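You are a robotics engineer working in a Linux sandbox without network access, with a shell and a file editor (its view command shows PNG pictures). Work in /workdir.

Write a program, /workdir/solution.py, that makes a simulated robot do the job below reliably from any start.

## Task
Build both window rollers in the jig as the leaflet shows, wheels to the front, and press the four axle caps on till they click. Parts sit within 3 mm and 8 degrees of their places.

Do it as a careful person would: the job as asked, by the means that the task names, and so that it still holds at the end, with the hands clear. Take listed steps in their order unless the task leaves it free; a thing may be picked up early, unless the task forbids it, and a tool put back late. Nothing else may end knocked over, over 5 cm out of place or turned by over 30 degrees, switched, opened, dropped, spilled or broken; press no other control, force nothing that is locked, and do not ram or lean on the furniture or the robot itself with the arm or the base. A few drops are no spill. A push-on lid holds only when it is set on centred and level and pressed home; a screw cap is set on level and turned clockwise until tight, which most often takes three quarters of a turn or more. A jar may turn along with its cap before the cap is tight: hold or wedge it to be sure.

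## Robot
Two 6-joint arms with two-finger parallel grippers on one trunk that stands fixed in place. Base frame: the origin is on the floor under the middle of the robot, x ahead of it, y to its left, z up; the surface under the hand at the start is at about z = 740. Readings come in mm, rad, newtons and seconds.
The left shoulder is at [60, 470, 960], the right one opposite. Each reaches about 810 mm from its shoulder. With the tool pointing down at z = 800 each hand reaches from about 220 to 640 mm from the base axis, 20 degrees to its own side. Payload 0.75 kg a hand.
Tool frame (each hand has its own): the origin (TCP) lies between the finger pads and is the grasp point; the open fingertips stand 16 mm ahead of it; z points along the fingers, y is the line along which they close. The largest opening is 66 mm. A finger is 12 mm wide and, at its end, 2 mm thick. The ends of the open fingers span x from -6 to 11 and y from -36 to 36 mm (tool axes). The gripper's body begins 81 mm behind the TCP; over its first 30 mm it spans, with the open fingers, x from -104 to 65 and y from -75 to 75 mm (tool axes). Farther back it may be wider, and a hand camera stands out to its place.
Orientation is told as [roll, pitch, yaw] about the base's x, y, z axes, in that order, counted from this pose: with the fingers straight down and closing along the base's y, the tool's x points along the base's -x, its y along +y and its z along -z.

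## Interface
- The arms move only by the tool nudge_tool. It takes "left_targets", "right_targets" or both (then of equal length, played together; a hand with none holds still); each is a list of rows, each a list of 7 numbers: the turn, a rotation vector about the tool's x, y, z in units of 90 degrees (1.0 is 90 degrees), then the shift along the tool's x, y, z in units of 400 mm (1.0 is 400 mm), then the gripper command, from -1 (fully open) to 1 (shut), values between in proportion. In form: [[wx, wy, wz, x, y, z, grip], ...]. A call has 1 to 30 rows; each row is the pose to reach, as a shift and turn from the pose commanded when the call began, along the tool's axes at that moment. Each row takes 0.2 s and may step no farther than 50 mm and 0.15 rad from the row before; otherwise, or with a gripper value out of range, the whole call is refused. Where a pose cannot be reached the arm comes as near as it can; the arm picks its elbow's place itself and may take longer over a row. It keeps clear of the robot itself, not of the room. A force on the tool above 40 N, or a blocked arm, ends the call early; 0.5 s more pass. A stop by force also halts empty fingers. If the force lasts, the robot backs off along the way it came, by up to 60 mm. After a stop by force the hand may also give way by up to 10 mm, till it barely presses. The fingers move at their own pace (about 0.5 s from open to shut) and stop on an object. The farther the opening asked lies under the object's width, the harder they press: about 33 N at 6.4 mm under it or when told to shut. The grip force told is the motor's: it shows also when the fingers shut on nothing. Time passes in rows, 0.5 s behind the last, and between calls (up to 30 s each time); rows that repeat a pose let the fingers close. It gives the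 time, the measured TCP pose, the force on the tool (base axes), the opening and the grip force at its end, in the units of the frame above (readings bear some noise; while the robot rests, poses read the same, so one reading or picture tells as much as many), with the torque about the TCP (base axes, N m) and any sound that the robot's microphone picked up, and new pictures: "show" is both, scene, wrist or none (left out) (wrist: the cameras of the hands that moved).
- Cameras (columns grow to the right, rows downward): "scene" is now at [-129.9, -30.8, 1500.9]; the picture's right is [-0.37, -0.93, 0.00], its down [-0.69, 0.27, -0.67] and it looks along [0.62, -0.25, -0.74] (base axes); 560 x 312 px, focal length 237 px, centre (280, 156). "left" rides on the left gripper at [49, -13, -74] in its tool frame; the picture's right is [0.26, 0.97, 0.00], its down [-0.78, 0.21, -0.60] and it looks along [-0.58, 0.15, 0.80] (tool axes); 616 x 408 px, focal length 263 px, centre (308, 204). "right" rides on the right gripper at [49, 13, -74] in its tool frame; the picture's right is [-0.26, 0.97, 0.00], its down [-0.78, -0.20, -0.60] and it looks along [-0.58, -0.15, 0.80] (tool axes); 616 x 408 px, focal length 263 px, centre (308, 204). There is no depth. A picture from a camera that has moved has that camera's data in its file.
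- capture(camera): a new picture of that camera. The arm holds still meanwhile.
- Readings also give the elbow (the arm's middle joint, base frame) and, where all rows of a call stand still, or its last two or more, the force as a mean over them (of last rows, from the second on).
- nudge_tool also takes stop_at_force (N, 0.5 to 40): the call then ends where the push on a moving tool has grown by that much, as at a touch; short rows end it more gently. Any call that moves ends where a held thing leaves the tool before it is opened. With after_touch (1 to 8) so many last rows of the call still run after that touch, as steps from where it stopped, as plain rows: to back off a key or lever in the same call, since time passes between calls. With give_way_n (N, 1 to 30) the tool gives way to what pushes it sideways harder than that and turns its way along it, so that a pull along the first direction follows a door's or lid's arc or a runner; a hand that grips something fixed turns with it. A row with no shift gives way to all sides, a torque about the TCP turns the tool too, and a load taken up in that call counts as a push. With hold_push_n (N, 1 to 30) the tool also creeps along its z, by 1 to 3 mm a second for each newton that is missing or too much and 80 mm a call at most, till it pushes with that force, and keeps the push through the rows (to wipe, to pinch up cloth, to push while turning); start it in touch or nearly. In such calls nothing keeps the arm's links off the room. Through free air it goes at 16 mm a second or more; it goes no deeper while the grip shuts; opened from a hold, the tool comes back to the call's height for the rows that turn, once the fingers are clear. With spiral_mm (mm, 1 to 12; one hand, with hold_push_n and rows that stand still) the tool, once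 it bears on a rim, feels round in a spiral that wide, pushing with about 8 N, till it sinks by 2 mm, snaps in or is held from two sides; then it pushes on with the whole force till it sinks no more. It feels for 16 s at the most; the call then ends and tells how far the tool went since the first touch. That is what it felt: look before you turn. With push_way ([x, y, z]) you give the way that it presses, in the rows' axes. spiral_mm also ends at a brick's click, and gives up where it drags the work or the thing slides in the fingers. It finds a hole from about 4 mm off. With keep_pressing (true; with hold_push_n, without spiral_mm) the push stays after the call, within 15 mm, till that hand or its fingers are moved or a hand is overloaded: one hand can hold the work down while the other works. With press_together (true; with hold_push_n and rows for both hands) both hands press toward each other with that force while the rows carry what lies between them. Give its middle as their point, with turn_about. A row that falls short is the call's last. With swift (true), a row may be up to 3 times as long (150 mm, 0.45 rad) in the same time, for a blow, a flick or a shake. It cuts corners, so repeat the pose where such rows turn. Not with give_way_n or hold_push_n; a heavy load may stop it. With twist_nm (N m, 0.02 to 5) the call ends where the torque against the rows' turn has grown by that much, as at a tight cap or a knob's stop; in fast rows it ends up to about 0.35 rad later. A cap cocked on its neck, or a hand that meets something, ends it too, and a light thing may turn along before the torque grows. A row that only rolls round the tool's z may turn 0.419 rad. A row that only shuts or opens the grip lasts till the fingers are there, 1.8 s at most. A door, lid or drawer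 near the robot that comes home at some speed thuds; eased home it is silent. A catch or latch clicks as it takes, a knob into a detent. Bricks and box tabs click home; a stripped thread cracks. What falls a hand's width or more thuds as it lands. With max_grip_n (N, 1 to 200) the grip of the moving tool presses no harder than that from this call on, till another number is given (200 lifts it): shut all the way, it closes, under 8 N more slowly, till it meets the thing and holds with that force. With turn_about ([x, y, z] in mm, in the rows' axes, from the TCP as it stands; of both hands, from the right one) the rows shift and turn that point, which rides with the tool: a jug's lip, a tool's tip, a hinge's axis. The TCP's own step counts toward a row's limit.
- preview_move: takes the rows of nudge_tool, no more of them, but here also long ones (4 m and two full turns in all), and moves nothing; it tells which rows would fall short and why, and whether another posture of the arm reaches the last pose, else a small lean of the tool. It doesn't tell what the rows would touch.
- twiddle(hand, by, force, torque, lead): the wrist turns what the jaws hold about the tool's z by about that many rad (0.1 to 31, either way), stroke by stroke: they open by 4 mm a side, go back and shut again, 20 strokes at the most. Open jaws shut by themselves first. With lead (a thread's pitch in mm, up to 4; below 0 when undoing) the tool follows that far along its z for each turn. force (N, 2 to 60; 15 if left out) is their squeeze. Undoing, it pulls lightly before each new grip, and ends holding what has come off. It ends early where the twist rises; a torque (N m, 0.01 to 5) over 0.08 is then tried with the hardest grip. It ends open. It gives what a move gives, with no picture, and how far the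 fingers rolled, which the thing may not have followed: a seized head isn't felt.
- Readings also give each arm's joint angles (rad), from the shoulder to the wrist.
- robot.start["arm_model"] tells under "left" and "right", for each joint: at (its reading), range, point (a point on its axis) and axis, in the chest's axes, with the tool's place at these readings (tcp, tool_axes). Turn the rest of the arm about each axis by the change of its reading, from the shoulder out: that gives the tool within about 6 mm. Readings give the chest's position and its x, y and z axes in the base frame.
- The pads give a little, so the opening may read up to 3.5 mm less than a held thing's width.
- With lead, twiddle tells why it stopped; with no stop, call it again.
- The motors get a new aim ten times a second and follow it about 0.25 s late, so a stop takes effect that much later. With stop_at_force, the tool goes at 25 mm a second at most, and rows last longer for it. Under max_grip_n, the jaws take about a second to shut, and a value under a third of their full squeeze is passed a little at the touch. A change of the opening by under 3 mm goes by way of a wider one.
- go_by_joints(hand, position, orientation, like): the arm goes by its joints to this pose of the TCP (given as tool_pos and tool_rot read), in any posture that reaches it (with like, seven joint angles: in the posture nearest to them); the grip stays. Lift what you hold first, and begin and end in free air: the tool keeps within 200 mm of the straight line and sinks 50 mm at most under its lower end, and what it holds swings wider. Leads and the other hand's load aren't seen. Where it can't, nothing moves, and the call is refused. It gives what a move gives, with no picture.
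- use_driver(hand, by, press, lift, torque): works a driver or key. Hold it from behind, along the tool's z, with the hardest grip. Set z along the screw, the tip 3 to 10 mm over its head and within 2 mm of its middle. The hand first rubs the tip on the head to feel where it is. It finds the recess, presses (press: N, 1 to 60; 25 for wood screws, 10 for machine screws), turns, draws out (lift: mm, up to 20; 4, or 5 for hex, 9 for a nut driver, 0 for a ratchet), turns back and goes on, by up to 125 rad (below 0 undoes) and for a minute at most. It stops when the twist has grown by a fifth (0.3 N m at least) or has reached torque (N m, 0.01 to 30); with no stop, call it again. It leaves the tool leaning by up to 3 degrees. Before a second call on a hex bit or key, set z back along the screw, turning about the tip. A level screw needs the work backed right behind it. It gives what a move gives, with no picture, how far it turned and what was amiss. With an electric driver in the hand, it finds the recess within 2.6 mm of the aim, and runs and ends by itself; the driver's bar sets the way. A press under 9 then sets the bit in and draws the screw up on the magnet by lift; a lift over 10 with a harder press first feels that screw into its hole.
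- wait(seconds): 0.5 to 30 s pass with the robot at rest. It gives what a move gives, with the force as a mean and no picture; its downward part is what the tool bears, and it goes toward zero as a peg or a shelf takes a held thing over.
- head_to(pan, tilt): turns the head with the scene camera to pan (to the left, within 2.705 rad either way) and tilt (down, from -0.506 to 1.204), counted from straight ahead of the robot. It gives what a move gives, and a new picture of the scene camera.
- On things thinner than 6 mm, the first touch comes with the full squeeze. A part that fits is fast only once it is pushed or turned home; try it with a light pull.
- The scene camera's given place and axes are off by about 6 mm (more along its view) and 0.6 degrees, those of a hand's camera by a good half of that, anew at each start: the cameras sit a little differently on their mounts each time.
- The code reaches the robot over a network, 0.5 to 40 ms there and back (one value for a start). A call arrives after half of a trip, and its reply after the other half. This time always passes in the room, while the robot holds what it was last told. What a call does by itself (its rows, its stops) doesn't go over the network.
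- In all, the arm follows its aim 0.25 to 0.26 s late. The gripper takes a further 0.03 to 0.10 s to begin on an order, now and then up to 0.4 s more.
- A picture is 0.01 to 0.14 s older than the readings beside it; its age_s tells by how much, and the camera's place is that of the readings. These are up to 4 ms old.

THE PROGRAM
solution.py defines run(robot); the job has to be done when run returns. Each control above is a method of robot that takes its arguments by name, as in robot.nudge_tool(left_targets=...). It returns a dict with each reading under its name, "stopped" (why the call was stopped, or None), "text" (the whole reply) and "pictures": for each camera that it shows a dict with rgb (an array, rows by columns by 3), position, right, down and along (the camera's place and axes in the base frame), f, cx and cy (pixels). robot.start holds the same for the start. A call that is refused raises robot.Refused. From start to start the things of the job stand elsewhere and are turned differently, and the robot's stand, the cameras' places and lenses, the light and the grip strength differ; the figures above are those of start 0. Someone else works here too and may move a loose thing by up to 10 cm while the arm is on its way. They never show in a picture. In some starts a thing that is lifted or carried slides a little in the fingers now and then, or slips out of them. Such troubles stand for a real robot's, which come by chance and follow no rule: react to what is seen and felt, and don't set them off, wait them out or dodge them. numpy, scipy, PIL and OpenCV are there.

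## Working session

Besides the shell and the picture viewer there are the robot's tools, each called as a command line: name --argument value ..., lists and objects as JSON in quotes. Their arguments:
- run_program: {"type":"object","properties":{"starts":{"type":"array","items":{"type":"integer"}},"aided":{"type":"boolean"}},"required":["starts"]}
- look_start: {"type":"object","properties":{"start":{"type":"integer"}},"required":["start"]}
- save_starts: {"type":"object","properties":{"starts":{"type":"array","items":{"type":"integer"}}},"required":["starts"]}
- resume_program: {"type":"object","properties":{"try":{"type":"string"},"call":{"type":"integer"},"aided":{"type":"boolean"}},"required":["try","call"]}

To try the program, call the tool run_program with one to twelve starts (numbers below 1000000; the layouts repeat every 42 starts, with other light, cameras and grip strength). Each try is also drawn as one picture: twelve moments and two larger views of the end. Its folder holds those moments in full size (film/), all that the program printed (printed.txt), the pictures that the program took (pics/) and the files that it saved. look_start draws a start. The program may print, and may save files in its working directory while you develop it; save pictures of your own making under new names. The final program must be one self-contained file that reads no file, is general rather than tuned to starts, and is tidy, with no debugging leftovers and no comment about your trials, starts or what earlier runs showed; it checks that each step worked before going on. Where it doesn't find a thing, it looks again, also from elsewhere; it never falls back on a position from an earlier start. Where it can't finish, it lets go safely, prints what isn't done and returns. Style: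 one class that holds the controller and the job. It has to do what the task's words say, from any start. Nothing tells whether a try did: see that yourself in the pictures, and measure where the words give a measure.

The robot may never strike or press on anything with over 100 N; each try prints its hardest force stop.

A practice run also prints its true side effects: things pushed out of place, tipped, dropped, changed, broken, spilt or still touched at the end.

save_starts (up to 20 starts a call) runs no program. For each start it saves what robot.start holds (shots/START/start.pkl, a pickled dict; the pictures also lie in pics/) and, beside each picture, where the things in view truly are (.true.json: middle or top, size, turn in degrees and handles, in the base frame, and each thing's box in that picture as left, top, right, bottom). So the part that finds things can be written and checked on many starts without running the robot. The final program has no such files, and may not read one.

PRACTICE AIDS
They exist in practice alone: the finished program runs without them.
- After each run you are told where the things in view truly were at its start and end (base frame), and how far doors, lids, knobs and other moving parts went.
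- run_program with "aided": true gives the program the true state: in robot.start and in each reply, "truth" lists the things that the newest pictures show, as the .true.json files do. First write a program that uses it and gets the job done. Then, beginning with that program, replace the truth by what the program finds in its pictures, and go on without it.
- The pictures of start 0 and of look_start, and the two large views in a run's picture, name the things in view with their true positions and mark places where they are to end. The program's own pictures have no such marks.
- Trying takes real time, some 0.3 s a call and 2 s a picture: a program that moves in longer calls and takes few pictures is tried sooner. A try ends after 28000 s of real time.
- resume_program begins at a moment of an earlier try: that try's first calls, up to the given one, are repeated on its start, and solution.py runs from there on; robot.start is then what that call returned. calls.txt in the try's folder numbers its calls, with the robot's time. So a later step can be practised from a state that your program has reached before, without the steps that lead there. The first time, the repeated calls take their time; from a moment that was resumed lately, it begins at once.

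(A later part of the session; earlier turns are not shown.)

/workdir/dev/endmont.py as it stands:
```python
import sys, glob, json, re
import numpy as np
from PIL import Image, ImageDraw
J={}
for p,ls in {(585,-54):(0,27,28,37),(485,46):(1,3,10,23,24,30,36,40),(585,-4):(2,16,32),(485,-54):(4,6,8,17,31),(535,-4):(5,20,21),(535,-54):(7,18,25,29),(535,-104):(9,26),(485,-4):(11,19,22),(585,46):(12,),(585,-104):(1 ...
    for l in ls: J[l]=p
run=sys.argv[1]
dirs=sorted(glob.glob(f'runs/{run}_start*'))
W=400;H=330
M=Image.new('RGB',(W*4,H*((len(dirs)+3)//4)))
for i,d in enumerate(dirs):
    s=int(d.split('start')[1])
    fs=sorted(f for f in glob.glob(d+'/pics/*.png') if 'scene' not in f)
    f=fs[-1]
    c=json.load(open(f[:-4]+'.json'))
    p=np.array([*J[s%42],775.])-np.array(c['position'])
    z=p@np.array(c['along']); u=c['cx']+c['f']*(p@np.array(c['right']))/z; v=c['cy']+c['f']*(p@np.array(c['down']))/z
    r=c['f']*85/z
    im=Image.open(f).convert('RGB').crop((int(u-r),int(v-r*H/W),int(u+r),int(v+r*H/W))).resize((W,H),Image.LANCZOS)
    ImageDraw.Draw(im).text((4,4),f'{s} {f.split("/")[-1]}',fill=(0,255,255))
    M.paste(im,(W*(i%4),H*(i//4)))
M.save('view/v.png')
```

run_program --starts '[533,534,535,536,537,538,539,540,548,558,559,562]'

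```text
start 533: the program ran to its end; ended at 995 s after 518 calls; force stops 0; side effects: none; picture: runs/037_start533/film.png
truly, at the start (base frame, mm): roller housing middle [522.0, 57.0, 753.0], turned 3.0 degrees; red spacer middle [368.0, 73.0, 745.0], turned -168.0 degrees; gold cover plate middle [576.0, -271.0, 749.0], turned -78.0 degrees; nylon wheel middle [455.0, 238.0, 745.0], turned 99.0 degrees; nylon wheel middle [446.0, 155.0, 745.0], turned 101.0 degrees; roller housing middle [555.0, 180.0, 753.0], turned 88.0 degrees; red spacer middle [361.0, -105.0, 745.0], turned 138.0 degrees; gold cover plate middle [481.0, -278.0, 749.0], turned 103.0 degrees; nylon wheel middle [365.0, 231.0, 745.0], turned 175.0 degrees; nylon wheel middle [391.0, 120.0, 745.0], turned 91.0 degrees; black axle cap middle [429.0, -162.0, 746.0], turned 81.0 degrees; black axle cap middle [423.0, -207.0, 746.0], turned 95.0 degrees; black axle cap middle [405.0, -119.0, 746.0], turned 98.0 degrees; black axle cap middle [367.0, -321.0, 746.0], turned 74.0 degrees; clear filter housing middle [490.0, 304.0, 802.0], turned 90.0 degrees; clear filter housing middle [438.0, 389.0, 802.0], turned 90.0 degrees
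truly, at the end (base frame, mm): roller housing middle [501.0, -55.0, 769.0], turned -90.0 degrees; red spacer middle [566.0, -55.0, 765.0], turned 90.0 degrees; gold cover plate middle [568.0, -55.0, 780.0], turned -90.0 degrees; nylon wheel middle [494.0, -86.0, 765.0], turned -23.0 degrees; nylon wheel middle [562.0, -86.0, 765.0], turned -50.0 degrees; red spacer middle [498.0, -54.0, 765.0], turned -91.0 degrees; gold cover plate middle [500.0, -55.0, 780.0], turned -90.0 degrees; nylon wheel middle [494.0, -23.0, 765.0], turned -50.0 degrees; black axle cap middle [562.0, -24.0, 780.0], turned -171.0 degrees; black axle cap middle [562.0, -86.0, 780.0], turned -122.0 degrees; swan neck spout middle [350.0, 377.0, 810.0], turned -90.0 degrees; clear filter housing middle [438.0, 389.0, 802.0], turned 90.0 degrees; grey inlet elbow middle [363.0, 517.0, 755.0], turned -75.0 degrees; red flow knob middle [436.0, 499.0, 750.0], turned -90.0 degrees; clear filter housing middle [490.0, 304.0, 802.0], turned 90.0 degrees; orange sealing ring middle [361.0, 630.0, 743.0], turned 90.0 degrees
Both rollers are built.

start 534: the program ran to its end; ended at 900 s after 476 calls; force stops 0; side effects: none; picture: runs/037_start534/film.png
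truly, at the start (base frame, mm): roller housing middle [348.0, 368.0, 753.0], turned -49.0 degrees; red spacer middle [331.0, 20.0, 745.0], turned 125.0 degrees; gold cover plate middle [471.0, -162.0, 749.0], turned -128.0 degrees; nylon wheel middle [469.0, 334.0, 745.0], turned -122.0 degrees; nylon wheel middle [406.0, 232.0, 745.0], turned 82.0 degrees; roller housing middle [515.0, 219.0, 753.0], turned -131.0 degrees; red spacer middle [261.0, 15.0, 745.0], turned -50.0 degrees; gold cover plate middle [344.0, 123.0, 749.0], turned 44.0 degrees; nylon wheel middle [328.0, 283.0, 745.0], turned 93.0 degrees; nylon wheel middle [309.0, 214.0, 745.0], turned 67.0 degrees; black axle cap middle [397.0, -121.0, 746.0], turned 52.0 degrees; black axle cap middle [387.0, -169.0, 746.0], turned 98.0 degrees; black axle cap middle [350.0, -138.0, 746.0], turned 123.0 degrees; black axle cap middle [307.0, -39.0, 746.0], turned 90.0 degrees; clear filter housing middle [440.0, 404.0, 802.0], turned 90.0 degrees; clear filter housing middle [388.0, 489.0, 802.0], turned 90.0 degrees
truly, at the end (base frame, mm): roller housing middle [451.0, 45.0, 769.0], turned -90.0 degrees; gold cover plate middle [450.0, 44.0, 780.0], turned -91.0 degrees; nylon wheel middle [443.0, 14.0, 765.0], turned 87.0 degrees; nylon wheel middle [512.0, 15.0, 765.0], turned -141.0 degrees; gold cover plate middle [519.0, 45.0, 780.0], turned -90.0 degrees; nylon wheel middle [512.0, 77.0, 765.0], turned -131.0 degrees; black axle cap middle [511.0, 15.0, 780.0], turned -69.0 degrees; black axle cap middle [444.0, 14.0, 780.0], turned -88.0 degrees; black axle cap middle [512.0, 77.0, 780.0], turned 104.0 degrees; clear filter housing middle [388.0, 489.0, 802.0], turned 90.0 degrees; swan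 neck spout middle [300.0, 477.0, 810.0], turned -90.0 degrees; clear filter housing middle [440.0, 404.0, 802.0], turned 90.0 degrees; clear filter housing middle [515.0, 472.0, 802.0], turned 90.0 degrees; grey inlet elbow middle [313.0, 617.0, 755.0], turned -75.0 degrees; red flow knob middle [386.0, 599.0, 750.0], turned -90.0 degrees; water filter base middle [495.0, 660.0, 767.0], turned -90.0 degrees
That did not work: a spacer is not where it was seen
Both rollers are built.

start 535: the program ran to its end; ended at 869 s after 453 calls; force stops 0; side effects: none; picture: runs/037_start535/film.png
truly, at the start (base frame, mm): roller housing middle [508.0, 234.0, 753.0], turned -13.0 degrees; red spacer middle [376.0, 269.0, 745.0], turned -62.0 degrees; gold cover plate middle [520.0, -272.0, 749.0], turned -82.0 degrees; nylon wheel middle [339.0, 47.0, 745.0], turned 67.0 degrees; nylon wheel middle [431.0, 122.0, 745.0], turned 120.0 degrees; roller housing middle [319.0, -35.0, 753.0], turned -150.0 degrees; red spacer middle [528.0, 138.0, 745.0], turned -118.0 degrees; gold cover plate middle [445.0, -265.0, 749.0], turned -88.0 degrees; nylon wheel middle [373.0, 199.0, 745.0], turned 97.0 degrees; nylon wheel middle [306.0, 107.0, 745.0], turned 106.0 degrees; black axle cap middle [360.0, -160.0, 746.0], turned -38.0 degrees; black axle cap middle [328.0, -245.0, 746.0], turned 82.0 degrees; black axle cap middle [342.0, -202.0, 746.0], turned 89.0 degrees; black axle cap middle [293.0, -249.0, 746.0], turned 105.0 degrees; clear filter housing middle [440.0, 304.0, 802.0], turned 90.0 degrees; clear filter housing middle [388.0, 389.0, 802.0], turned 90.0 degrees
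truly, at the end (base frame, mm): roller housing middle [451.0, -54.0, 769.0], turned -90.0 degrees; gold cover plate middle [451.0, -54.0, 780.0], turned -89.0 degrees; nylon wheel middle [444.0, -23.0, 765.0], turned -10.0 degrees; red spacer middle [515.0, -55.0, 765.0], turned -90.0 degrees; gold cover plate middle [518.0, -55.0, 780.0], turned -90.0 degrees; nylon wheel middle [444.0, -85.0, 765.0], turned -34.0 degrees; black axle cap middle [512.0, -86.0, 780.0], turned 111.0 degrees; black axle cap middle [512.0, -24.0, 780.0], turned -131.0 degrees; black axle cap middle [444.0, -23.0, 780.0], turned -123.0 degrees; black axle cap middle [444.0, -85.0, 780.0], turned -108.0 degrees; clear filter housing middle [388.0, 389.0, 802.0], turned 90.0 degrees; swan neck spout middle [300.0, 377.0, 810.0], turned -90.0 degrees; grey inlet elbow middle [313.0, 517.0, 755.0], turned -75.0 degrees; red flow knob middle [386.0, 499.0, 750.0], turned -90.0 degrees; clear filter housing middle [440.0, 304.0, 802.0], turned 90.0 degrees; clear filter housing middle [515.0, 372.0, 802.0], turned 90.0 degrees
That did not work: a wheel is not where it was seen
Both rollers are built.

start 536: the program ran to its end; ended at 1329 s after 672 calls; force stops 0; side effects: none; picture: runs/037_start536/film.png
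truly, at the start (base frame, mm): roller housing middle [415.0, 44.0, 753.0], turned 15.0 degrees; red spacer middle [490.0, 268.0, 745.0], turned 70.0 degrees; gold cover plate middle [601.0, -223.0, 749.0], turned 20.0 degrees; nylon wheel middle [534.0, 133.0, 745.0], turned 60.0 degrees; nylon wheel middle [590.0, 138.0, 745.0], turned -114.0 degrees; roller housing middle [411.0, -64.0, 753.0], turned -2.0 degrees; red spacer middle [491.0, -17.0, 745.0], turned -160.0 degrees; gold cover plate middle [372.0, -213.0, 749.0], turned -92.0 degrees; nylon wheel middle [382.0, 200.0, 745.0], turned 102.0 degrees; nylon wheel middle [433.0, 178.0, 745.0], turned 76.0 degrees; black axle cap middle [566.0, -152.0, 746.0], turned 104.0 degrees; black axle cap middle [470.0, -154.0, 746.0], turned 63.0 degrees; black axle cap middle [525.0, -130.0, 746.0], turned 78.0 degrees; black axle cap middle [479.0, -260.0, 746.0], turned 61.0 degrees; clear filter housing middle [540.0, 354.0, 802.0], turned 90.0 degrees; swan neck spout middle [400.0, 427.0, 810.0], turned -90.0 degrees
truly, at the end (base frame, mm): gold cover plate middle [618.0, -4.0, 780.0], turned -90.0 degrees; nylon wheel middle [611.0, 27.0, 765.0], turned 107.0 degrees; nylon wheel middle [612.0, -35.0, 765.0], turned 127.0 degrees; roller housing middle [551.0, -5.0, 769.0], turned -90.0 degrees; gold cover plate middle [551.0, -4.0, 780.0], turned -90.0 degrees; nylon wheel middle [544.0, 27.0, 765.0], turned -46.0 degrees; nylon wheel middle [544.0, -35.0, 765.0], turned -28.0 degrees; black axle cap middle [612.0, 27.0, 780.0], turned -61.0 degrees; black axle cap middle [544.0, 26.0, 780.0], turned 153.0 degrees; black axle cap middle [612.0, -35.0, 780.0], turned 30.0 degrees; black axle cap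 middle [544.0, -36.0, 780.0], turned -134.0 degrees; swan neck spout middle [400.0, 427.0, 810.0], turned -90.0 degrees; clear filter housing middle [488.0, 439.0, 802.0], turned 90.0 degrees; grey inlet elbow middle [413.0, 567.0, 755.0], turned -75.0 degrees; clear filter housing middle [540.0, 354.0, 802.0], turned 90.0 degrees; red flow knob middle [486.0, 549.0, 750.0], turned -90.0 degrees
That did not work: the spacer does not go in
That did not work: the spacer does not go in
Both rollers are built.

start 537: the program ran to its end; ended at 983 s after 517 calls; force stops 0; side effects: none; picture: runs/037_start537/film.png
truly, at the start (base frame, mm): roller housing middle [502.0, 281.0, 753.0], turned -66.0 degrees; red spacer middle [419.0, -5.0, 745.0], turned 17.0 degrees; gold cover plate middle [577.0, -56.0, 749.0], turned 113.0 degrees; nylon wheel middle [481.0, 391.0, 745.0], turned 77.0 degrees; nylon wheel middle [338.0, 188.0, 745.0], turned 13.0 degrees; roller housing middle [345.0, 87.0, 753.0], turned 63.0 degrees; red spacer middle [448.0, -106.0, 745.0], turned -179.0 degrees; gold cover plate middle [505.0, -94.0, 749.0], turned -84.0 degrees; nylon wheel middle [418.0, 293.0, 745.0], turned 74.0 degrees; nylon wheel middle [389.0, 230.0, 745.0], turned 93.0 degrees; black axle cap middle [422.0, 72.0, 746.0], turned -75.0 degrees; black axle cap middle [372.0, -26.0, 746.0], turned 61.0 degrees; black axle cap middle [335.0, -68.0, 746.0], turned 69.0 degrees; black axle cap middle [366.0, -142.0, 746.0], turned 105.0 degrees; clear filter housing middle [490.0, 454.0, 802.0], turned 90.0 degrees; clear filter housing middle [438.0, 539.0, 802.0], turned 90.0 degrees
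truly, at the end (base frame, mm): roller housing middle [500.0, 95.0, 769.0], turned -90.0 degrees; gold cover plate middle [569.0, 96.0, 780.0], turned -90.0 degrees; nylon wheel middle [493.0, 126.0, 765.0], turned -47.0 degrees; nylon wheel middle [494.0, 65.0, 765.0], turned -122.0 degrees; roller housing middle [569.0, 96.0, 769.0], turned -90.0 degrees; red spacer middle [565.0, 95.0, 765.0], turned -90.0 degrees; gold cover plate middle [501.0, 95.0, 780.0], turned -90.0 degrees; nylon wheel middle [562.0, 127.0, 765.0], turned -76.0 degrees; nylon wheel middle [561.0, 65.0, 765.0], turned -61.0 degrees; black axle cap middle [562.0, 127.0, 780.0], turned -134.0 degrees; black axle cap middle [561.0, 65.0, 780.0], turned 98.0 degrees; black axle cap middle [493.0, 64.0, 780.0], turned 86.0 degrees; black axle cap middle [493.0, 126.0, 780.0], turned -179.0 degrees; swan neck spout middle [350.0, 527.0, 810.0], turned -90.0 degrees; clear filter housing middle [438.0, 539.0, 802.0], turned 90.0 degrees; clear filter housing middle [490.0, 454.0, 802.0], turned 90.0 degrees
truly, parts that move: light switch rocker turns from -7 (shut) to 7 (open) degrees: 7 at the start, 7 to 7 on the way, 7 at the end
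That did not work: the left arm was stopped: stopped in row 1 (left hand): the held thing left the tool; the commanded pose is now the measured one
That did not work: a cap is not where it was seen
Both rollers are built.

start 538: the program ran to its end; ended at 878 s after 472 calls; force stops 0; side effects: none; picture: runs/037_start538/film.png
truly, at the start (base frame, mm): roller housing middle [485.0, 297.0, 753.0], turned -85.0 degrees; red spacer middle [588.0, 387.0, 745.0], turned 174.0 degrees; gold cover plate middle [478.0, -114.0, 749.0], turned -87.0 degrees; nylon wheel middle [554.0, 307.0, 745.0], turned 96.0 degrees; nylon wheel middle [385.0, 193.0, 745.0], turned 105.0 degrees; roller housing middle [382.0, 439.0, 753.0], turned 163.0 degrees; red spacer middle [335.0, 105.0, 745.0], turned -136.0 degrees; gold cover plate middle [315.0, -50.0, 749.0], turned 99.0 degrees; nylon wheel middle [361.0, 338.0, 745.0], turned 34.0 degrees; nylon wheel middle [406.0, 253.0, 745.0], turned 91.0 degrees; black axle cap middle [380.0, 64.0, 746.0], turned 45.0 degrees; black axle cap middle [426.0, -48.0, 746.0], turned 126.0 degrees; black axle cap middle [403.0, 8.0, 746.0], turned 84.0 degrees; black axle cap middle [337.0, -136.0, 746.0], turned 59.0 degrees; clear filter housing middle [490.0, 454.0, 802.0], turned 90.0 degrees; swan neck spout middle [350.0, 527.0, 810.0], turned -90.0 degrees
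truly, at the end (base frame, mm): red spacer middle [566.0, 96.0, 765.0], turned 89.0 degrees; gold cover plate middle [568.0, 96.0, 780.0], turned -90.0 degrees; nylon wheel middle [493.0, 127.0, 765.0], turned 51.0 degrees; nylon wheel middle [561.0, 65.0, 765.0], turned -31.0 degrees; roller housing middle [569.0, 96.0, 769.0], turned -90.0 degrees; gold cover plate middle [500.0, 96.0, 780.0], turned -90.0 degrees; nylon wheel middle [562.0, 127.0, 765.0], turned -101.0 degrees; nylon wheel middle [494.0, 65.0, 765.0], turned -44.0 degrees; black axle cap middle [494.0, 65.0, 780.0], turned -59.0 degrees; black axle cap middle [562.0, 65.0, 780.0], turned 143.0 degrees; black axle cap middle [562.0, 127.0, 780.0], turned 103.0 degrees; black axle cap middle [494.0, 127.0, 780.0], turned 137.0 degrees; swan neck spout middle [350.0, 527.0, 810.0], turned -90.0 degrees; clear filter housing middle [438.0, 539.0, 802.0], turned 90.0 degrees; clear filter housing middle [490.0, 454.0, 802.0], turned 90.0 degrees; clear filter housing middle [565.0, 522.0, 802.0], turned 90.0 degrees
truly, parts that move: light switch rocker turns from -7 (shut) to 7 (open) degrees: 7 at the start, 7 to 7 on the way, 7 at the end
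Both rollers are built.

start 539: the program ran to its end; ended at 917 s after 485 calls; force stops 0; side effects: none; picture: runs/037_start539/film.png
truly, at the start (base frame, mm): roller housing middle [328.0, 114.0, 753.0], turned 77.0 degrees; red spacer middle [462.0, 214.0, 745.0], turned -86.0 degrees; gold cover plate middle [502.0, -131.0, 749.0], turned 74.0 degrees; nylon wheel middle [537.0, 168.0, 745.0], turned 77.0 degrees; nylon wheel middle [485.0, 274.0, 745.0], turned 106.0 degrees; roller housing middle [396.0, 101.0, 753.0], turned -100.0 degrees; gold cover plate middle [346.0, -32.0, 749.0], turned -69.0 degrees; nylon wheel middle [357.0, 263.0, 745.0], turned -37.0 degrees; nylon wheel middle [435.0, 269.0, 745.0], turned 94.0 degrees; black axle cap middle [420.0, -81.0, 746.0], turned 77.0 degrees; black axle cap middle [418.0, -177.0, 746.0], turned 112.0 degrees; black axle cap middle [428.0, 13.0, 746.0], turned 110.0 degrees; black axle cap middle [434.0, -114.0, 746.0], turned 107.0 degrees; clear filter housing middle [490.0, 404.0, 802.0], turned 90.0 degrees; clear filter housing middle [438.0, 489.0, 802.0], turned 90.0 degrees; swan neck spout middle [350.0, 477.0, 810.0], turned -90.0 degrees
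truly, at the end (base frame, mm): gold cover plate middle [568.0, 46.0, 780.0], turned -90.0 degrees; nylon wheel middle [493.0, 76.0, 765.0], turned 77.0 degrees; nylon wheel middle [493.0, 14.0, 765.0], turned 61.0 degrees; roller housing middle [501.0, 45.0, 769.0], turned -90.0 degrees; gold cover plate middle [501.0, 45.0, 780.0], turned -90.0 degrees; nylon wheel middle [561.0, 15.0, 765.0], turned -39.0 degrees; black axle cap middle [494.0, 76.0, 780.0], turned -125.0 degrees; black axle cap middle [494.0, 14.0, 780.0], turned 111.0 degrees; black axle cap middle [561.0, 15.0, 780.0], turned 139.0 degrees; swan neck spout middle [350.0, 477.0, 810.0], turned -90.0 degrees; clear filter housing middle [438.0, 489.0, 802.0], turned 90.0 degrees; clear filter housing middle [490.0, 404.0, 802.0], turned 90.0 degrees; grey inlet elbow middle [363.0, 617.0, 755.0], turned -75.0 degrees; clear filter housing middle [565.0, 472.0, 802.0], turned 90.0 degrees; red flow knob middle [436.0, 599.0, 750.0], turned -90.0 degrees; orange sealing ring middle [361.0, 730.0, 743.0], turned 90.0 degrees
That did not work: the wheel is not in the fingers
That did not work: a wheel is not where it was seen
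Both rollers are built.

start 540: the program ran to its end; ended at 852 s after 445 calls; force stops 0; side effects: none; picture: runs/037_start540/film.png
truly, at the start (base frame, mm): roller housing middle [591.0, 328.0, 753.0], turned 18.0 degrees; red spacer middle [376.0, 212.0, 745.0], turned 103.0 degrees; gold cover plate middle [391.0, -232.0, 749.0], turned 177.0 degrees; nylon wheel middle [390.0, 331.0, 745.0], turned 90.0 degrees; nylon wheel middle [492.0, 222.0, 745.0], turned 20.0 degrees; roller housing middle [329.0, 138.0, 753.0], turned 149.0 degrees; red spacer middle [284.0, 21.0, 745.0], turned -130.0 degrees; gold cover plate middle [524.0, -152.0, 749.0], turned -80.0 degrees; nylon wheel middle [331.0, 278.0, 745.0], turned 90.0 degrees; nylon wheel middle [284.0, 222.0, 745.0], turned 69.0 degrees; black axle cap middle [357.0, -101.0, 746.0], turned 169.0 degrees; black axle cap middle [392.0, -130.0, 746.0], turned -63.0 degrees; black axle cap middle [443.0, -159.0, 746.0], turned 53.0 degrees; black axle cap middle [338.0, -156.0, 746.0], turned -93.0 degrees; clear filter housing middle [440.0, 405.0, 802.0], turned 90.0 degrees; clear filter housing middle [388.0, 490.0, 802.0], turned 90.0 degrees
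truly, at the end (base frame, mm): gold cover plate middle [451.0, 46.0, 780.0], turned -90.0 degrees; nylon wheel middle [512.0, 14.0, 765.0], turned -45.0 degrees; nylon wheel middle [443.0, 76.0, 765.0], turned -115.0 degrees; roller housing middle [451.0, 45.0, 769.0], turned -90.0 degrees; gold cover plate middle [519.0, 45.0, 780.0], turned -90.0 degrees; nylon wheel middle [444.0, 14.0, 765.0], turned -136.0 degrees; black axle cap middle [512.0, 15.0, 780.0], turned -176.0 degrees; black axle cap middle [444.0, 76.0, 780.0], turned 86.0 degrees; black axle cap middle [512.0, 77.0, 780.0], turned 141.0 degrees; black axle cap middle [444.0, 14.0, 780.0], turned 57.0 degrees; clear filter housing middle [388.0, 490.0, 802.0], turned 90.0 degrees; swan neck spout middle [300.0, 477.0, 810.0], turned -90.0 degrees; clear filter housing middle [440.0, 405.0, 802.0], turned 90.0 degrees; clear filter housing middle [515.0, 473.0, 802.0], turned 90.0 degrees; grey inlet elbow middle [313.0, 617.0, 755.0], turned -75.0 degrees; red flow knob middle [386.0, 600.0, 750.0], turned -90.0 degrees
truly, parts that move: light switch rocker turns from -7 (shut) to 7 (open) degrees: 7 at the start, 7 to 7 on the way, 7 at the end
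Both rollers are built.

start 548: the program ran to its end; ended at 1336 s after 695 calls; force stops 0; side effects: none; picture: runs/037_start548/film.png
truly, at the start (base frame, mm): roller housing middle [438.0, 23.0, 753.0], turned 161.0 degrees; red spacer middle [382.0, -111.0, 745.0], turned -147.0 degrees; gold cover plate middle [422.0, -50.0, 749.0], turned 169.0 degrees; nylon wheel middle [538.0, 257.0, 745.0], turned 71.0 degrees; nylon wheel middle [474.0, 122.0, 745.0], turned -147.0 degrees; roller housing middle [570.0, 167.0, 753.0], turned -118.0 degrees; red spacer middle [420.0, 116.0, 745.0], turned 59.0 degrees; gold cover plate middle [601.0, -183.0, 749.0], turned -147.0 degrees; nylon wheel middle [485.0, 184.0, 745.0], turned 91.0 degrees; nylon wheel middle [417.0, 208.0, 745.0], turned 20.0 degrees; black axle cap middle [522.0, -168.0, 746.0], turned -6.0 degrees; black axle cap middle [448.0, -121.0, 746.0], turned 156.0 degrees; black axle cap middle [466.0, -168.0, 746.0], turned 122.0 degrees; black axle cap middle [385.0, -191.0, 746.0], turned 66.0 degrees; clear filter housing middle [540.0, 354.0, 802.0], turned 90.0 degrees; swan neck spout middle [400.0, 427.0, 810.0], turned -90.0 degrees
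truly, at the end (base frame, mm): gold cover plate middle [550.0, -4.0, 780.0], turned -90.0 degrees; nylon wheel middle [612.0, -35.0, 765.0], turned -65.0 degrees; nylon wheel middle [612.0, 27.0, 765.0], turned 140.0 degrees; roller housing middle [551.0, -4.0, 769.0], turned -90.0 degrees; gold cover plate middle [618.0, -4.0, 780.0], turned -90.0 degrees; nylon wheel middle [543.0, -35.0, 765.0], turned -7.0 degrees; black axle cap middle [612.0, 27.0, 780.0], turned 96.0 degrees; black axle cap middle [612.0, -35.0, 780.0], turned 81.0 degrees; black axle cap middle [544.0, 27.0, 780.0], turned -134.0 degrees; black axle cap middle [544.0, -35.0, 780.0], turned -145.0 degrees; swan neck spout middle [400.0, 427.0, 810.0], turned -90.0 degrees; clear filter housing middle [488.0, 439.0, 802.0], turned 90.0 degrees; grey inlet elbow middle [413.0, 567.0, 755.0], turned -75.0 degrees; clear filter housing middle [540.0, 354.0, 802.0], turned 90.0 degrees; red flow knob middle [486.0, 549.0, 750.0], turned -90.0 degrees; clear filter housing middle [615.0, 422.0, 802.0], turned 90.0 degrees
That did not work: the spacer does not go in
That did not work: the spacer does not go in
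Both rollers are built.

start 558: the program ran to its end; ended at 1153 s after 596 calls; force stops 0; side effects: none; picture: runs/037_start558/film.png
truly, at the start (base frame, mm): roller housing middle [640.0, 311.0, 753.0], turned 16.0 degrees; red spacer middle [543.0, -192.0, 745.0], turned 51.0 degrees; gold cover plate middle [605.0, -152.0, 749.0], turned 77.0 degrees; nylon wheel middle [504.0, 281.0, 745.0], turned 96.0 degrees; nylon wheel middle [428.0, 105.0, 745.0], turned -136.0 degrees; roller housing middle [426.0, 366.0, 753.0], turned 51.0 degrees; red spacer middle [555.0, 172.0, 745.0], turned -90.0 degrees; gold cover plate middle [431.0, -16.0, 749.0], turned 86.0 degrees; nylon wheel middle [491.0, 190.0, 745.0], turned 53.0 degrees; nylon wheel middle [405.0, 206.0, 745.0], turned 111.0 degrees; black axle cap middle [485.0, -132.0, 746.0], turned 66.0 degrees; black axle cap middle [474.0, -84.0, 746.0], turned 118.0 degrees; black axle cap middle [490.0, -196.0, 746.0], turned 88.0 degrees; black axle cap middle [398.0, -163.0, 746.0], turned 65.0 degrees; clear filter housing middle [540.0, 405.0, 802.0], turned 90.0 degrees; clear filter housing middle [488.0, 490.0, 802.0], turned 90.0 degrees
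truly, at the end (base frame, mm): roller housing middle [619.0, 45.0, 769.0], turned -90.0 degrees; gold cover plate middle [619.0, 45.0, 780.0], turned -90.0 degrees; nylon wheel middle [544.0, 76.0, 765.0], turned -69.0 degrees; nylon wheel middle [612.0, 15.0, 765.0], turned -40.0 degrees; roller housing middle [551.0, 45.0, 769.0], turned -90.0 degrees; gold cover plate middle [551.0, 45.0, 780.0], turned -90.0 degrees; nylon wheel middle [612.0, 76.0, 765.0], turned -49.0 degrees; nylon wheel middle [544.0, 14.0, 765.0], turned -40.0 degrees; black axle cap middle [612.0, 14.0, 780.0], turned 20.0 degrees; black axle cap middle [544.0, 76.0, 780.0], turned 0.0 degrees; black axle cap middle [544.0, 14.0, 780.0], turned -40.0 degrees; swan neck spout middle [400.0, 477.0, 810.0], turned -90.0 degrees; clear filter housing middle [488.0, 490.0, 802.0], turned 90.0 degrees; clear filter housing middle [540.0, 405.0, 802.0], turned 90.0 degrees; grey inlet elbow middle [413.0, 617.0, 755.0], turned -75.0 degrees; red flow knob middle [486.0, 600.0, 750.0], turned -90.0 degrees
That did not work: a plate is not where it was seen
Both rollers are built.

start 559: the program ran to its end; ended at 1032 s after 537 calls; force stops 0; side effects: none; picture: runs/037_start559/film.png
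truly, at the start (base frame, mm): roller housing middle [433.0, -79.0, 753.0], turned 40.0 degrees; red spacer middle [443.0, -191.0, 745.0], turned -97.0 degrees; gold cover plate middle [610.0, -326.0, 749.0], turned 87.0 degrees; nylon wheel middle [502.0, 192.0, 745.0], turned 104.0 degrees; nylon wheel middle [451.0, 22.0, 745.0], turned 77.0 degrees; roller housing middle [579.0, 93.0, 753.0], turned 146.0 degrees; red spacer middle [475.0, 123.0, 745.0], turned 23.0 degrees; gold cover plate middle [515.0, -259.0, 749.0], turned 91.0 degrees; nylon wheel middle [413.0, 150.0, 745.0], turned 78.0 degrees; nylon wheel middle [377.0, 40.0, 745.0], turned 168.0 degrees; black axle cap middle [371.0, -178.0, 746.0], turned 64.0 degrees; black axle cap middle [447.0, -247.0, 746.0], turned 100.0 degrees; black axle cap middle [463.0, -285.0, 746.0], turned 113.0 degrees; clear filter housing middle [540.0, 254.0, 802.0], turned 90.0 degrees; swan neck spout middle [400.0, 327.0, 810.0], turned -90.0 degrees; clear filter housing middle [488.0, 339.0, 802.0], turned 90.0 degrees
truly, at the end (base frame, mm): gold cover plate middle [618.0, -105.0, 780.0], turned -90.0 degrees; red spacer middle [616.0, -105.0, 765.0], turned -88.0 degrees; gold cover plate middle [551.0, -104.0, 780.0], turned -90.0 degrees; nylon wheel middle [545.0, -135.0, 765.0], turned 105.0 degrees; black axle cap middle [544.0, -135.0, 780.0], turned 58.0 degrees; swan neck spout middle [400.0, 327.0, 810.0], turned -90.0 degrees; grey inlet elbow middle [413.0, 467.0, 755.0], turned -75.0 degrees; clear filter housing middle [488.0, 339.0, 802.0], turned 90.0 degrees; orange sealing ring middle [411.0, 580.0, 743.0], turned 90.0 degrees; red flow knob middle [486.0, 449.0, 750.0], turned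 -90.0 degrees; orange sealing ring middle [411.0, 672.0, 743.0], turned 90.0 degrees; clear filter housing middle [540.0, 254.0, 802.0], turned 90.0 degrees; water filter base middle [595.0, 510.0, 767.0], turned -90.0 degrees; clear filter housing middle [615.0, 322.0, 802.0], turned 90.0 degrees; orange sealing ring middle [411.0, 764.0, 743.0], turned 90.0 degrees; white cartridge middle [590.0, 695.0, 790.0], turned 90.0 degrees
That did not work: a housing is not where it was seen
That did not work: the left arm was stopped: stopped in row 8 (left hand): the held thing left the tool; the commanded pose is now the measured one
Both rollers are built.

start 562: the program ran to its end; ended at 1030 s after 527 calls; force stops 0; side effects: none; picture: runs/037_start562/film.png
truly, at the start (base frame, mm): roller housing middle [636.0, 184.0, 753.0], turned -90.0 degrees; red spacer middle [428.0, 166.0, 745.0], turned 4.0 degrees; gold cover plate middle [573.0, -142.0, 749.0], turned -131.0 degrees; nylon wheel middle [483.0, 257.0, 745.0], turned 91.0 degrees; nylon wheel middle [394.0, 46.0, 745.0], turned 65.0 degrees; roller housing middle [551.0, 167.0, 753.0], turned -56.0 degrees; red spacer middle [451.0, -112.0, 745.0], turned -6.0 degrees; gold cover plate middle [461.0, 15.0, 749.0], turned -98.0 degrees; nylon wheel middle [398.0, 281.0, 745.0], turned 73.0 degrees; nylon wheel middle [473.0, 133.0, 745.0], turned 6.0 degrees; black axle cap middle [398.0, -104.0, 746.0], turned 88.0 degrees; black axle cap middle [477.0, -264.0, 746.0], turned -86.0 degrees; black axle cap middle [375.0, -144.0, 746.0], turned 71.0 degrees; black axle cap middle [462.0, -223.0, 746.0], turned 60.0 degrees; clear filter housing middle [540.0, 354.0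, 802.0], turned 90.0 degrees; roller leaflet middle [755.0, 17.0, 883.0], turned -92.0 degrees
truly, at the end (base frame, mm): roller housing middle [619.0, -4.0, 769.0], turned -90.0 degrees; gold cover plate middle [618.0, -4.0, 780.0], turned -90.0 degrees; nylon wheel middle [543.0, -36.0, 765.0], turned -23.0 degrees; nylon wheel middle [612.0, -35.0, 765.0], turned 78.0 degrees; roller housing middle [551.0, -5.0, 769.0], turned -90.0 degrees; gold cover plate middle [550.0, -5.0, 780.0], turned -90.0 degrees; nylon wheel middle [543.0, 26.0, 765.0], turned -77.0 degrees; nylon wheel middle [612.0, 27.0, 765.0], turned 66.0 degrees; black axle cap middle [612.0, 27.0, 780.0], turned 117.0 degrees; black axle cap middle [544.0, -36.0, 780.0], turned 79.0 degrees; black axle cap middle [544.0, 26.0, 780.0], turned 176.0 degrees; black axle cap middle [612.0, -35.0, 780.0], turned 165.0 degrees; swan neck spout middle [400.0, 427.0, 810.0], turned -90.0 degrees; clear filter housing middle [488.0, 439.0, 802.0], turned 90.0 degrees; grey inlet elbow middle [413.0, 567.0, 755.0], turned -75.0 degrees; clear filter housing middle [540.0, 354.0, 802.0], turned 90.0 degrees
That did not work: the spacer does not go in
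Both rollers are built.
```

```bash
cd /workdir && python dev/endmont.py 037 && cmp solution.py runs/037_start562/solution.py && cmp solution.py runs/036_start521/solution.py && echo same && tail -12 solution.py
```

```text
same
                return 'Not done: %d of the %ss, and all that comes after them in the leaflet.' % (empty, kind)
        return 'Both rollers are built.'

    def build(self):
        outcome = self.assemble()
        for arm in self.arms:
            self.insist(self.park, arm)
        print(outcome)


def run(robot):
    RollerBuilder(robot).build()
```

View /workdir/view/v.png

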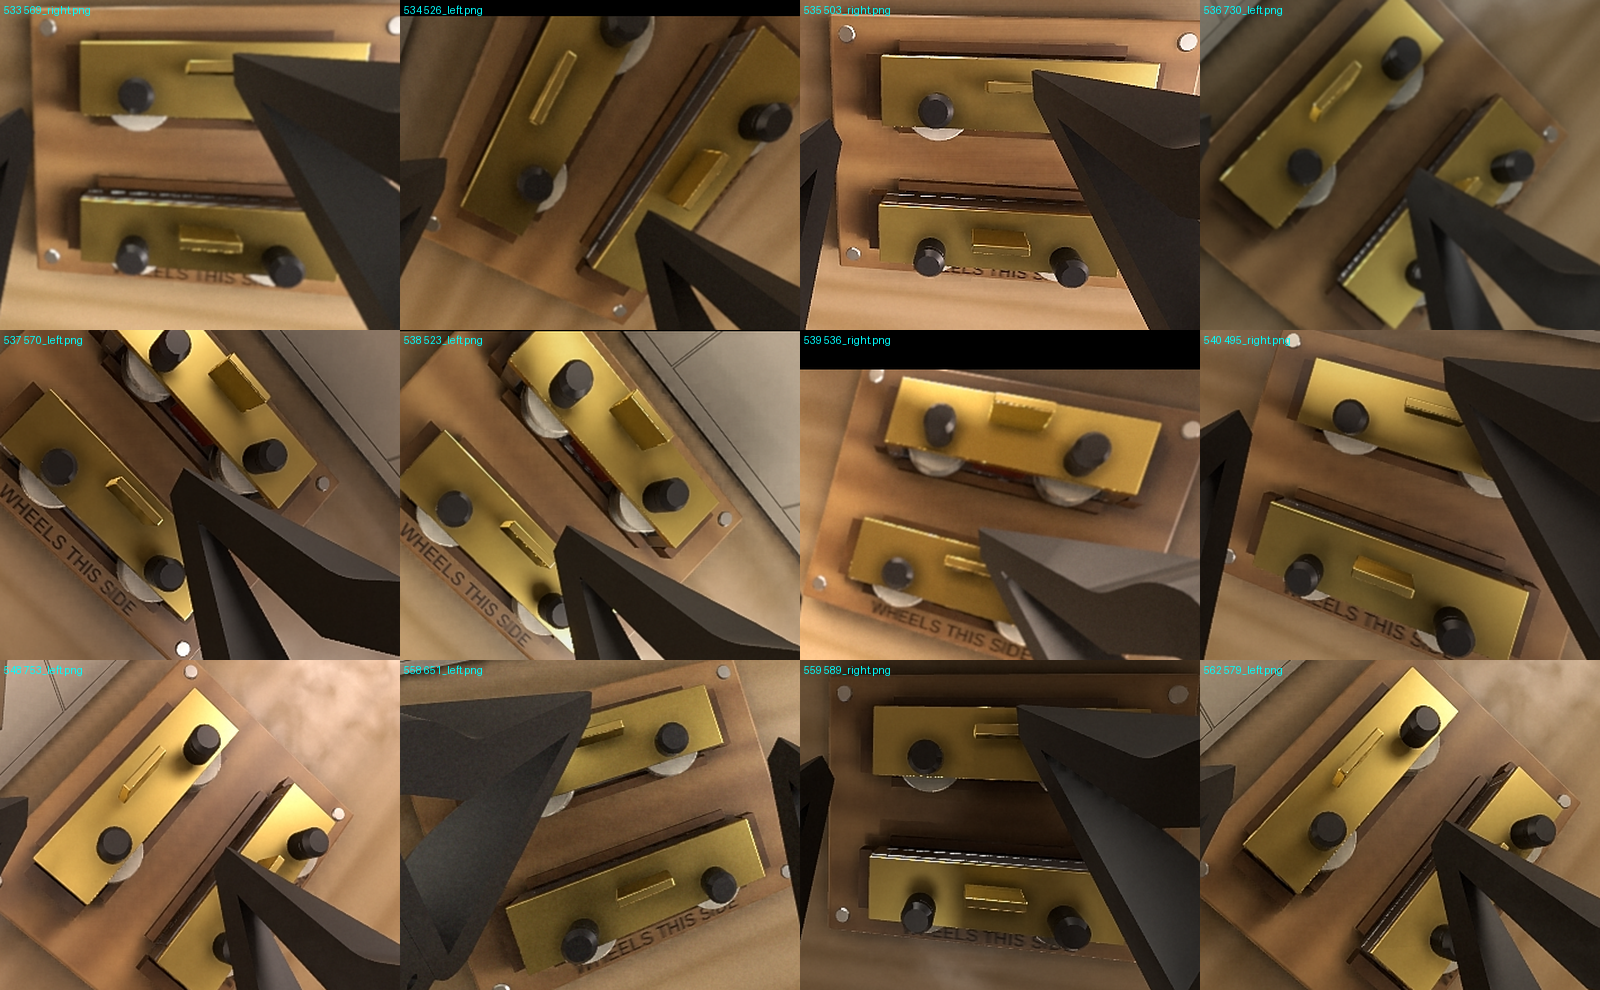

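```bash
cd /workdir && sed -n 1,110p src/plan.py | cut -c1-160; cat dev/tr.sh; ls -d runs/033* runs/035*; grep -n -i "spacer" runs/033_start464/printed.txt | cut -c1-170 | head -50
```

```text
# The parts: how they are gripped and where they go.

LEANS = (5, 15, 25, 33, 39, 43, 46, 55, 65, 75)  # Degrees by which the fingers may lean from the vertical.
STEEP = np.radians(54.5)  # With more lean, a part can be picked up but not be set down level.


def grips(x, y, low, touch, azimuths, width, opening, cost=0.0, ahead=0.0, leans=LEANS):
    """Ways to pinch a part at (x, y): the fingertips' middle at the height touch, their corners not under low."""
    ways = []
    for azimuth in np.radians(azimuths):
        for lean in np.radians(leans):
            rot, past = leaning(azimuth, lean), ahead * np.sin(lean) * np.array([np.cos(azimuth), np.sin(azimuth)])
            middle = np.r_[past + (x, y), max(touch, low + 4.9 * np.sin(lean))]
            ways.append(SimpleNamespace(pose=frame(rot, middle - rot @ TIP), width=width, opening=opening, lean=lean,
                                        cost=cost + (lean - 0.4) ** 2 + 0.5 * ramp(lean, 0.68, 0.8)))
    return ways


def rim_grips(x, y, z, azimuths, width, cost):
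    """Ways to pinch a part that has fallen over between its top and its bottom, the fingertips at (x, y, z)."""
    rots = [leaning(azimuth, np.pi / 2) @ about(2, side * np.pi / 2)
            for azimuth in np.radians(azimuths) for side in (-1, 1)]
    return [SimpleNamespace(pose=frame(rot, (x, y, z) - rot @ TIP), width=width, opening=width + 10, lean=np.pi / 2,
                            cost=cost) for rot in rots]


def housing_grips():
    """By the back wall, or else by an axle; when it has fallen over, also by the long side that is up."""
    ways = grips(0, 12.75, 6.6, 9, (0, 180), 4.5, 13)
    for x in (-31, 31):
        for azimuth in range(0, 360, 20):
            along = np.cos(np.radians(azimuth))  # Held lengthwise, its ends are out of the camera's sight.
            cost = 1.3 + along ** 2 + along ** 4 + 0.7 * (x * along > 10)
            ways += grips(x, -7, 13, 17, [azimuth], 6, 16, cost, 3, (15, 27, 36, 43))
        ways += grips(x, -7, 14, 0, (70, 90, 110), 6, 16, 1.3, 3, (60, 75, 90, 105))
        ways += rim_grips(0.6 * x, -8, 2.25, range(60, 121, 15), 4.5, 3)
    return ways + rim_grips(0, 8, 7.35, range(240, 301, 15), 14.7, 3)


def spacer_grips():
    """By two opposite sides, by two opposite corners, or by its faces."""
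    ways = grips(0, 0, 5.3, 0, [0], 20.8, 31, ahead=4) + grips(0, 0, 5.3, 0, [90], 24.6, 35, ahead=4)
    for skew, cost in ((0, 1.5), (5, 1.6), (10, 3)):
        ways += grips(0, 0, 4.2, 0, np.unique(np.add.outer((50, 130), (-skew, skew))), 32, 42, cost, 6 + skew / 6)
    return ways + rim_grips(0, 0, 4.7, range(0, 180, 12), 9.4, 3)


def plate_grips():
    """By the faces of the upright tab, by its ends, or by a long edge when the plate lies upside down."""
    return (grips(0, 4, 6.5, 9, (0, 180), 3.1, 14) + grips(0, 4, 7, 11, (90, 270), 24, 35, 0.5, 2)
            + grips(0, 4, 7, 11, (78, 102, 258, 282), 24, 35, 1.0, 3)
            + grips(0, 4, 7, 12.5, (75.5, 104.5), 24, 35, 1.3, 3, (46, 50, 54))
            + grips(0, 4, 7, 11, (69, 111, 249, 291), 23.5, 35, 5.0, 4)  # So askew, the tab may twist round.
            + [grip for x in (-22, 22) for y in (-7, 7)
               for grip in rim_grips(x, y, 1.25, np.arange(-30, 31, 15) - 90 * np.sign(y), 2.5, 3)])


# The kinds, in the leaflet's order. Their seats are poses on the kind of thing named by "on". Over its seat, a part
# first meets it at the height "entry", is safely caught by it under "home", and is let go at about "release".
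# It looks the same after a "turns"-th of a full turn, and also upside down if it is "two_faced".
KINDS = {
    'housing': SimpleNamespace(
        on='jig', seats=[flat(x, 0, 16, -np.pi / 2) for x in (34, -34)], entry=7.8, home=2.2, release=0,
        turns=1, two_faced=False, grips=housing_grips()),
    'wheel': SimpleNamespace(
        on='housing', seats=[flat(x, -7, 4.5) for x in (-31, 31)], entry=21.5, home=18.3, release=13,
        turns=24, two_faced=True, grips=grips(0, 0, 1.8, 4.3, [0], 29.6, 40, ahead=2)),
    'spacer': SimpleNamespace(
        on='housing', seats=[flat(0, -3.2, 4.5)], entry=8.4, home=7.1, release=6.8,
        turns=2, two_faced=True, grips=spacer_grips()),
    'plate': SimpleNamespace(
        on='housing', seats=[flat(0, 0, 14.7)], entry=11.3, home=3.5, release=0,
        turns=1, two_faced=False, grips=plate_grips()),
    'cap': SimpleNamespace(
        on='housing', seats=[flat(x, -7, 17.2) for x in (-31, 31)], entry=8.8, home=0, release=0,
        turns=24, two_faced=False, grips=grips(0, 0, 3, 5.5, [0], 13.9, 25, ahead=2)),
}


def tipped(shape, grip):
    """How a grip puts a part down over a spot: a steep one sets it on its edge, from where it falls flat."""
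    edge = np.round(0.9 * np.cross(UP, grip.pose[:3, 2]) / np.sin(grip.lean))
    rot = turn(edge / np.linalg.norm(edge) * (grip.lean - 0.66) * (grip.lean > STEEP))
    return frame(rot, -(shape.points @ rot[2]).min() * UP)


def spun(target, pose, kind):
    """Of the poses that look like the target, the one that is turned most like this pose."""
    step = 2 * np.pi / KINDS[kind].turns
    return target @ flat(0, 0, 0, step * np.round(yaw_of(np.linalg.inv(target) @ pose) / step))


def seat_pose(seat):
    return seat.on.pose @ seat.pose


def seated_pose(part):
    return spun(seat_pose(part.seat), part.pose, part.kind)


def is_fallen(part):
    return part.pose[2, 3] > TABLE + 3 or part.pose[2, 2] < 0.99


def is_near(part, seat):
    """Whether a part that has fallen might lie in a seat."""
    pose = np.linalg.inv(spun(seat_pose(seat), part.pose, part.kind)) @ part.pose
    twist = abs(yaw_of(pose)) if len(part.shape.boxes) else 0
#!/bin/bash
awk -v a=$2 -v b=$3 '$1>=a && $1<=b' /workdir/runs/$1/trace.txt | grep -v "${4:-glide}" | grep -v 'confirm$' | uniq | cut -c1-${5:-170}
runs/033_start390
runs/033_start391
runs/033_start394
runs/033_start405
runs/033_start406
runs/033_start410
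runs/033_start415
runs/033_start420
runs/033_start422
runs/033_start436
runs/033_start452
runs/033_start464
runs/035_start422
runs/035_start452
runs/035_start464
runs/035_start478
runs/035_start494
runs/035_start520
1:That did not work: the spacer does not go in
2:That did not work: the spacer does not go in
3:That did not work: the spacer does not go in
4:That did not work: the spacer does not go in
5:That did not work: the spacer does not go in
```

```bash
cd /workdir && for r in 033_start422 033_start436 033_start452 033_start464; do echo == $r; grep -i "spacer" runs/$r/trace.txt | grep -i -E "plan|does not|mishap" | cut -c1-200; done; echo; grep -n -i "spacer" runs/033_start464/trace.txt | head -5 | cut -c1-200; cat dev/plantest.py | head -60
```

```text
== 033_start422
 285 PLAN spacer right grip w25 az90 lean39 cost 1.0 [ 380.5 -115.3  740.1   32.4] -> [548.4 -11.1 767.1 -90.7] seat clock 578.8 cpu 82
 311 PLAN spacer left grip w21 az0 lean5 cost 6.2 [420.8 111.1 740.   58.1] -> [ 420.7   35.6  740.  -120.7] HOP clock 629.9 cpu 93
 333 PLAN spacer right grip w32 az125 lean43 cost 5.1 [420.6  36.4 740.   59.8] -> [616.3 -12.  767.4 -90.9] seat clock 674.9 cpu 98
 348  MISHAP place the spacer slipped out
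 359 PLAN spacer right grip w25 az90 lean25 cost 6.7 [422.   38.1 740.   93.3] -> [ 387.6 -234.2  740.2  149.3] HOP clock 729.4 cpu 105
 381 PLAN spacer right grip w32 az125 lean43 cost 5.1 [ 386.1 -234.8  740.   -30.7] -> [616.2 -12.1 767.5 -90.9] seat clock 772.1 cpu 110
== 033_start436
 237 PLAN spacer right grip w25 az90 lean39 cost 2.2 [ 451.5 -119.1  740.   173.6] -> [550.2 -11.4 767.3 -90.5] seat clock 477.9 cpu 70
 271 PLAN spacer left grip w32 az55 lean43 cost 6.4 [ 431.7  160.   739.9 -176.1] -> [617.9 -12.  767.4 -90.5] seat clock 547.5 cpu 81
== 033_start452
 241 PLAN spacer right grip w21 az0 lean15 cost 2.8 [496.2 -17.2 740.   20.1] -> [ 425.9 -199.6  739.7    0.1] HOP clock 500.0 cpu 83
 269 PLAN spacer right grip w25 az90 lean43 cost 1.2 [ 423.9 -202.1  740.    -0. ] -> [553.2  -4.8 767.4 -90.2] seat clock 564.9 cpu 88
 293 PLAN spacer left grip w21 az0 lean25 cost 7.4 [494.7 268.3 739.9  70.6] -> [455.7 -49.6 739.8 -29.9] HOP clock 610.1 cpu 98
 315 PLAN spacer right grip w32 az140 lean43 cost 5.8 [456.2 -49.  740.  -29.2] -> [621.   -4.2 767.4 -89.9] seat clock 659.3 cpu 104
== 033_start464
 239 PLAN spacer right grip w25 az90 lean43 cost 1.1 [ 380.2 -113.3  740.    32.1] -> [547.3  -8.3 767.4 -90.5] seat clock 483.3 cpu 70
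 265 PLAN spacer left grip w25 az90 lean15 cost 6.4 [420.4 113.  740.1  58.4] -> [391.2 127.9 740.1  89.5] HOP clock 533.4 cpu 78
 294 PLAN spacer right grip w32 az125 lean43 cost 4.8 [389.7 128.8 740.   89.3] -> [616.2  -9.  767.2 -90.6] seat clock 591.1 cpu 85
 334  MISHAP place the spacer does not go in
 347 PLAN spacer right grip w32 az125 lean43 cost 5.8 [389.4 130.8 740.   88.9] -> [616.   -9.2 767.3 -90.7] seat clock 700.7 cpu 101
 387  MISHAP place the spacer does not go in
 400 PLAN spacer right grip w32 az125 lean43 cost 6.8 [388.8 132.4 740.  -90.2] -> [615.9  -9.4 767.4 -90.8] seat clock 810.8 cpu 116
 446  MISHAP place the spacer does not go in
 459 PLAN spacer right grip w32 az125 lean43 cost 7.8 [387.6 132.5 740.   90.2] -> [615.7  -9.5 767.4 -90.9] seat clock 925.9 cpu 131
 503  MISHAP place the spacer does not go in
 516 PLAN spacer right grip w32 az125 lean43 cost 8.8 [388.5 132.7 740.   90.5] -> [615.7  -9.6 767.4 -90.9] seat clock 1039.4 cpu 145
 556  MISHAP place the spacer does not go in
 569 PLAN spacer left grip w21 az0 lean15 cost 9.5 [387.  134.3 740.   90.5] -> [392.9 248.  739.5 149.3] HOP clock 1147.8 cpu 160
 594 PLAN spacer left grip w32 az45 lean46 cost 7.8 [393.6 247.7 740.  149.4] -> [615.6  -9.7 767.4 -90.9] seat clock 1194.8 cpu 165

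33:  26  thing spacer [ 378.7 -114.6  740.    31.9]
34:  26  thing spacer [419.9 111.5 740.   58.2]
380: 239 PLAN spacer right grip w25 az90 lean43 cost 1.1 [ 380.2 -113.3  740.    32.1] -> [547.3  -8.3 767.4 -90.5] seat clock 483.3 cpu 70
419: 265  SEAT spacer [-0.51 -0.62  0.88  0.5   2.88  1.03] 0.88
421: 265 PLAN spacer left grip w25 az90 lean15 cost 6.4 [420.4 113.  740.1  58.4] -> [391.2 127.9 740.1  89.5] HOP clock 533.4 cpu 78
from ana import *
import sys,time
for f in ('plan','job'): exec(open(f'src/{f}.py').read())
A=pickle.load(open('dev/all.pkl','rb'))
for s in map(int,sys.argv[1:]):
    (jx,jy),T=A[s]; b=RollerBuilder(SimpleNamespace(start={})); t0=time.time(); out=[]
    b.jig=b.new_thing('jig',SHAPES['jig'],flat(jx,jy,740.),np.ones(6)); b.things=[b.jig]
    for t in T:
        if t['name'] in KIND: k=KIND[t['name']]; b.things.append(b.new_thing(k,SHAPES[k],flat(*t['centre'][:2],740.,np.radians(t['yaw'])),np.ones(6)))
    for kind,F in KINDS.items():
        seats=[SimpleNamespace(on=t,pose=p) for t in b.things if t.kind==F.on for p in F.seats]
        for it in range(10):
            parts=[t for t in b.things if t.kind==kind and not t.seat]
            if not seats or not parts: break
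            try: p=b.plan(kind,parts,seats)
            except RuntimeError as e: out.append('FAIL '+kind+str([(t.pose[:2,3]-(jx,jy)) for t in parts])); break
            gi=[g is p.grip for g in F.grips].index(True)
            out.append(f"{kind[:2]}{p.arm.name[0].upper()}{np.degrees(np.arctan2(p.grip.pose[1,1],p.grip.pose[0,1])-np.pi/2+np.pi)%360:.0f}/{np.degrees(np.arccos(-p.grip.pose[2,2])):.0f}{'' if p.seat else '~'}:{p.cost:.1f}")
            p.part.pose=p.seat.on.pose@p.seat.pose if p.seat else p.goal; p.part.seat=p.seat
            seats=[x for x in seats if x is not p.seat]
            for a in b.arms: a.parked=a is not p.arm
    print(s,(jx,jy),len(b.things),f'{time.time()-t0:.0f}s',*out,flush=True)
```

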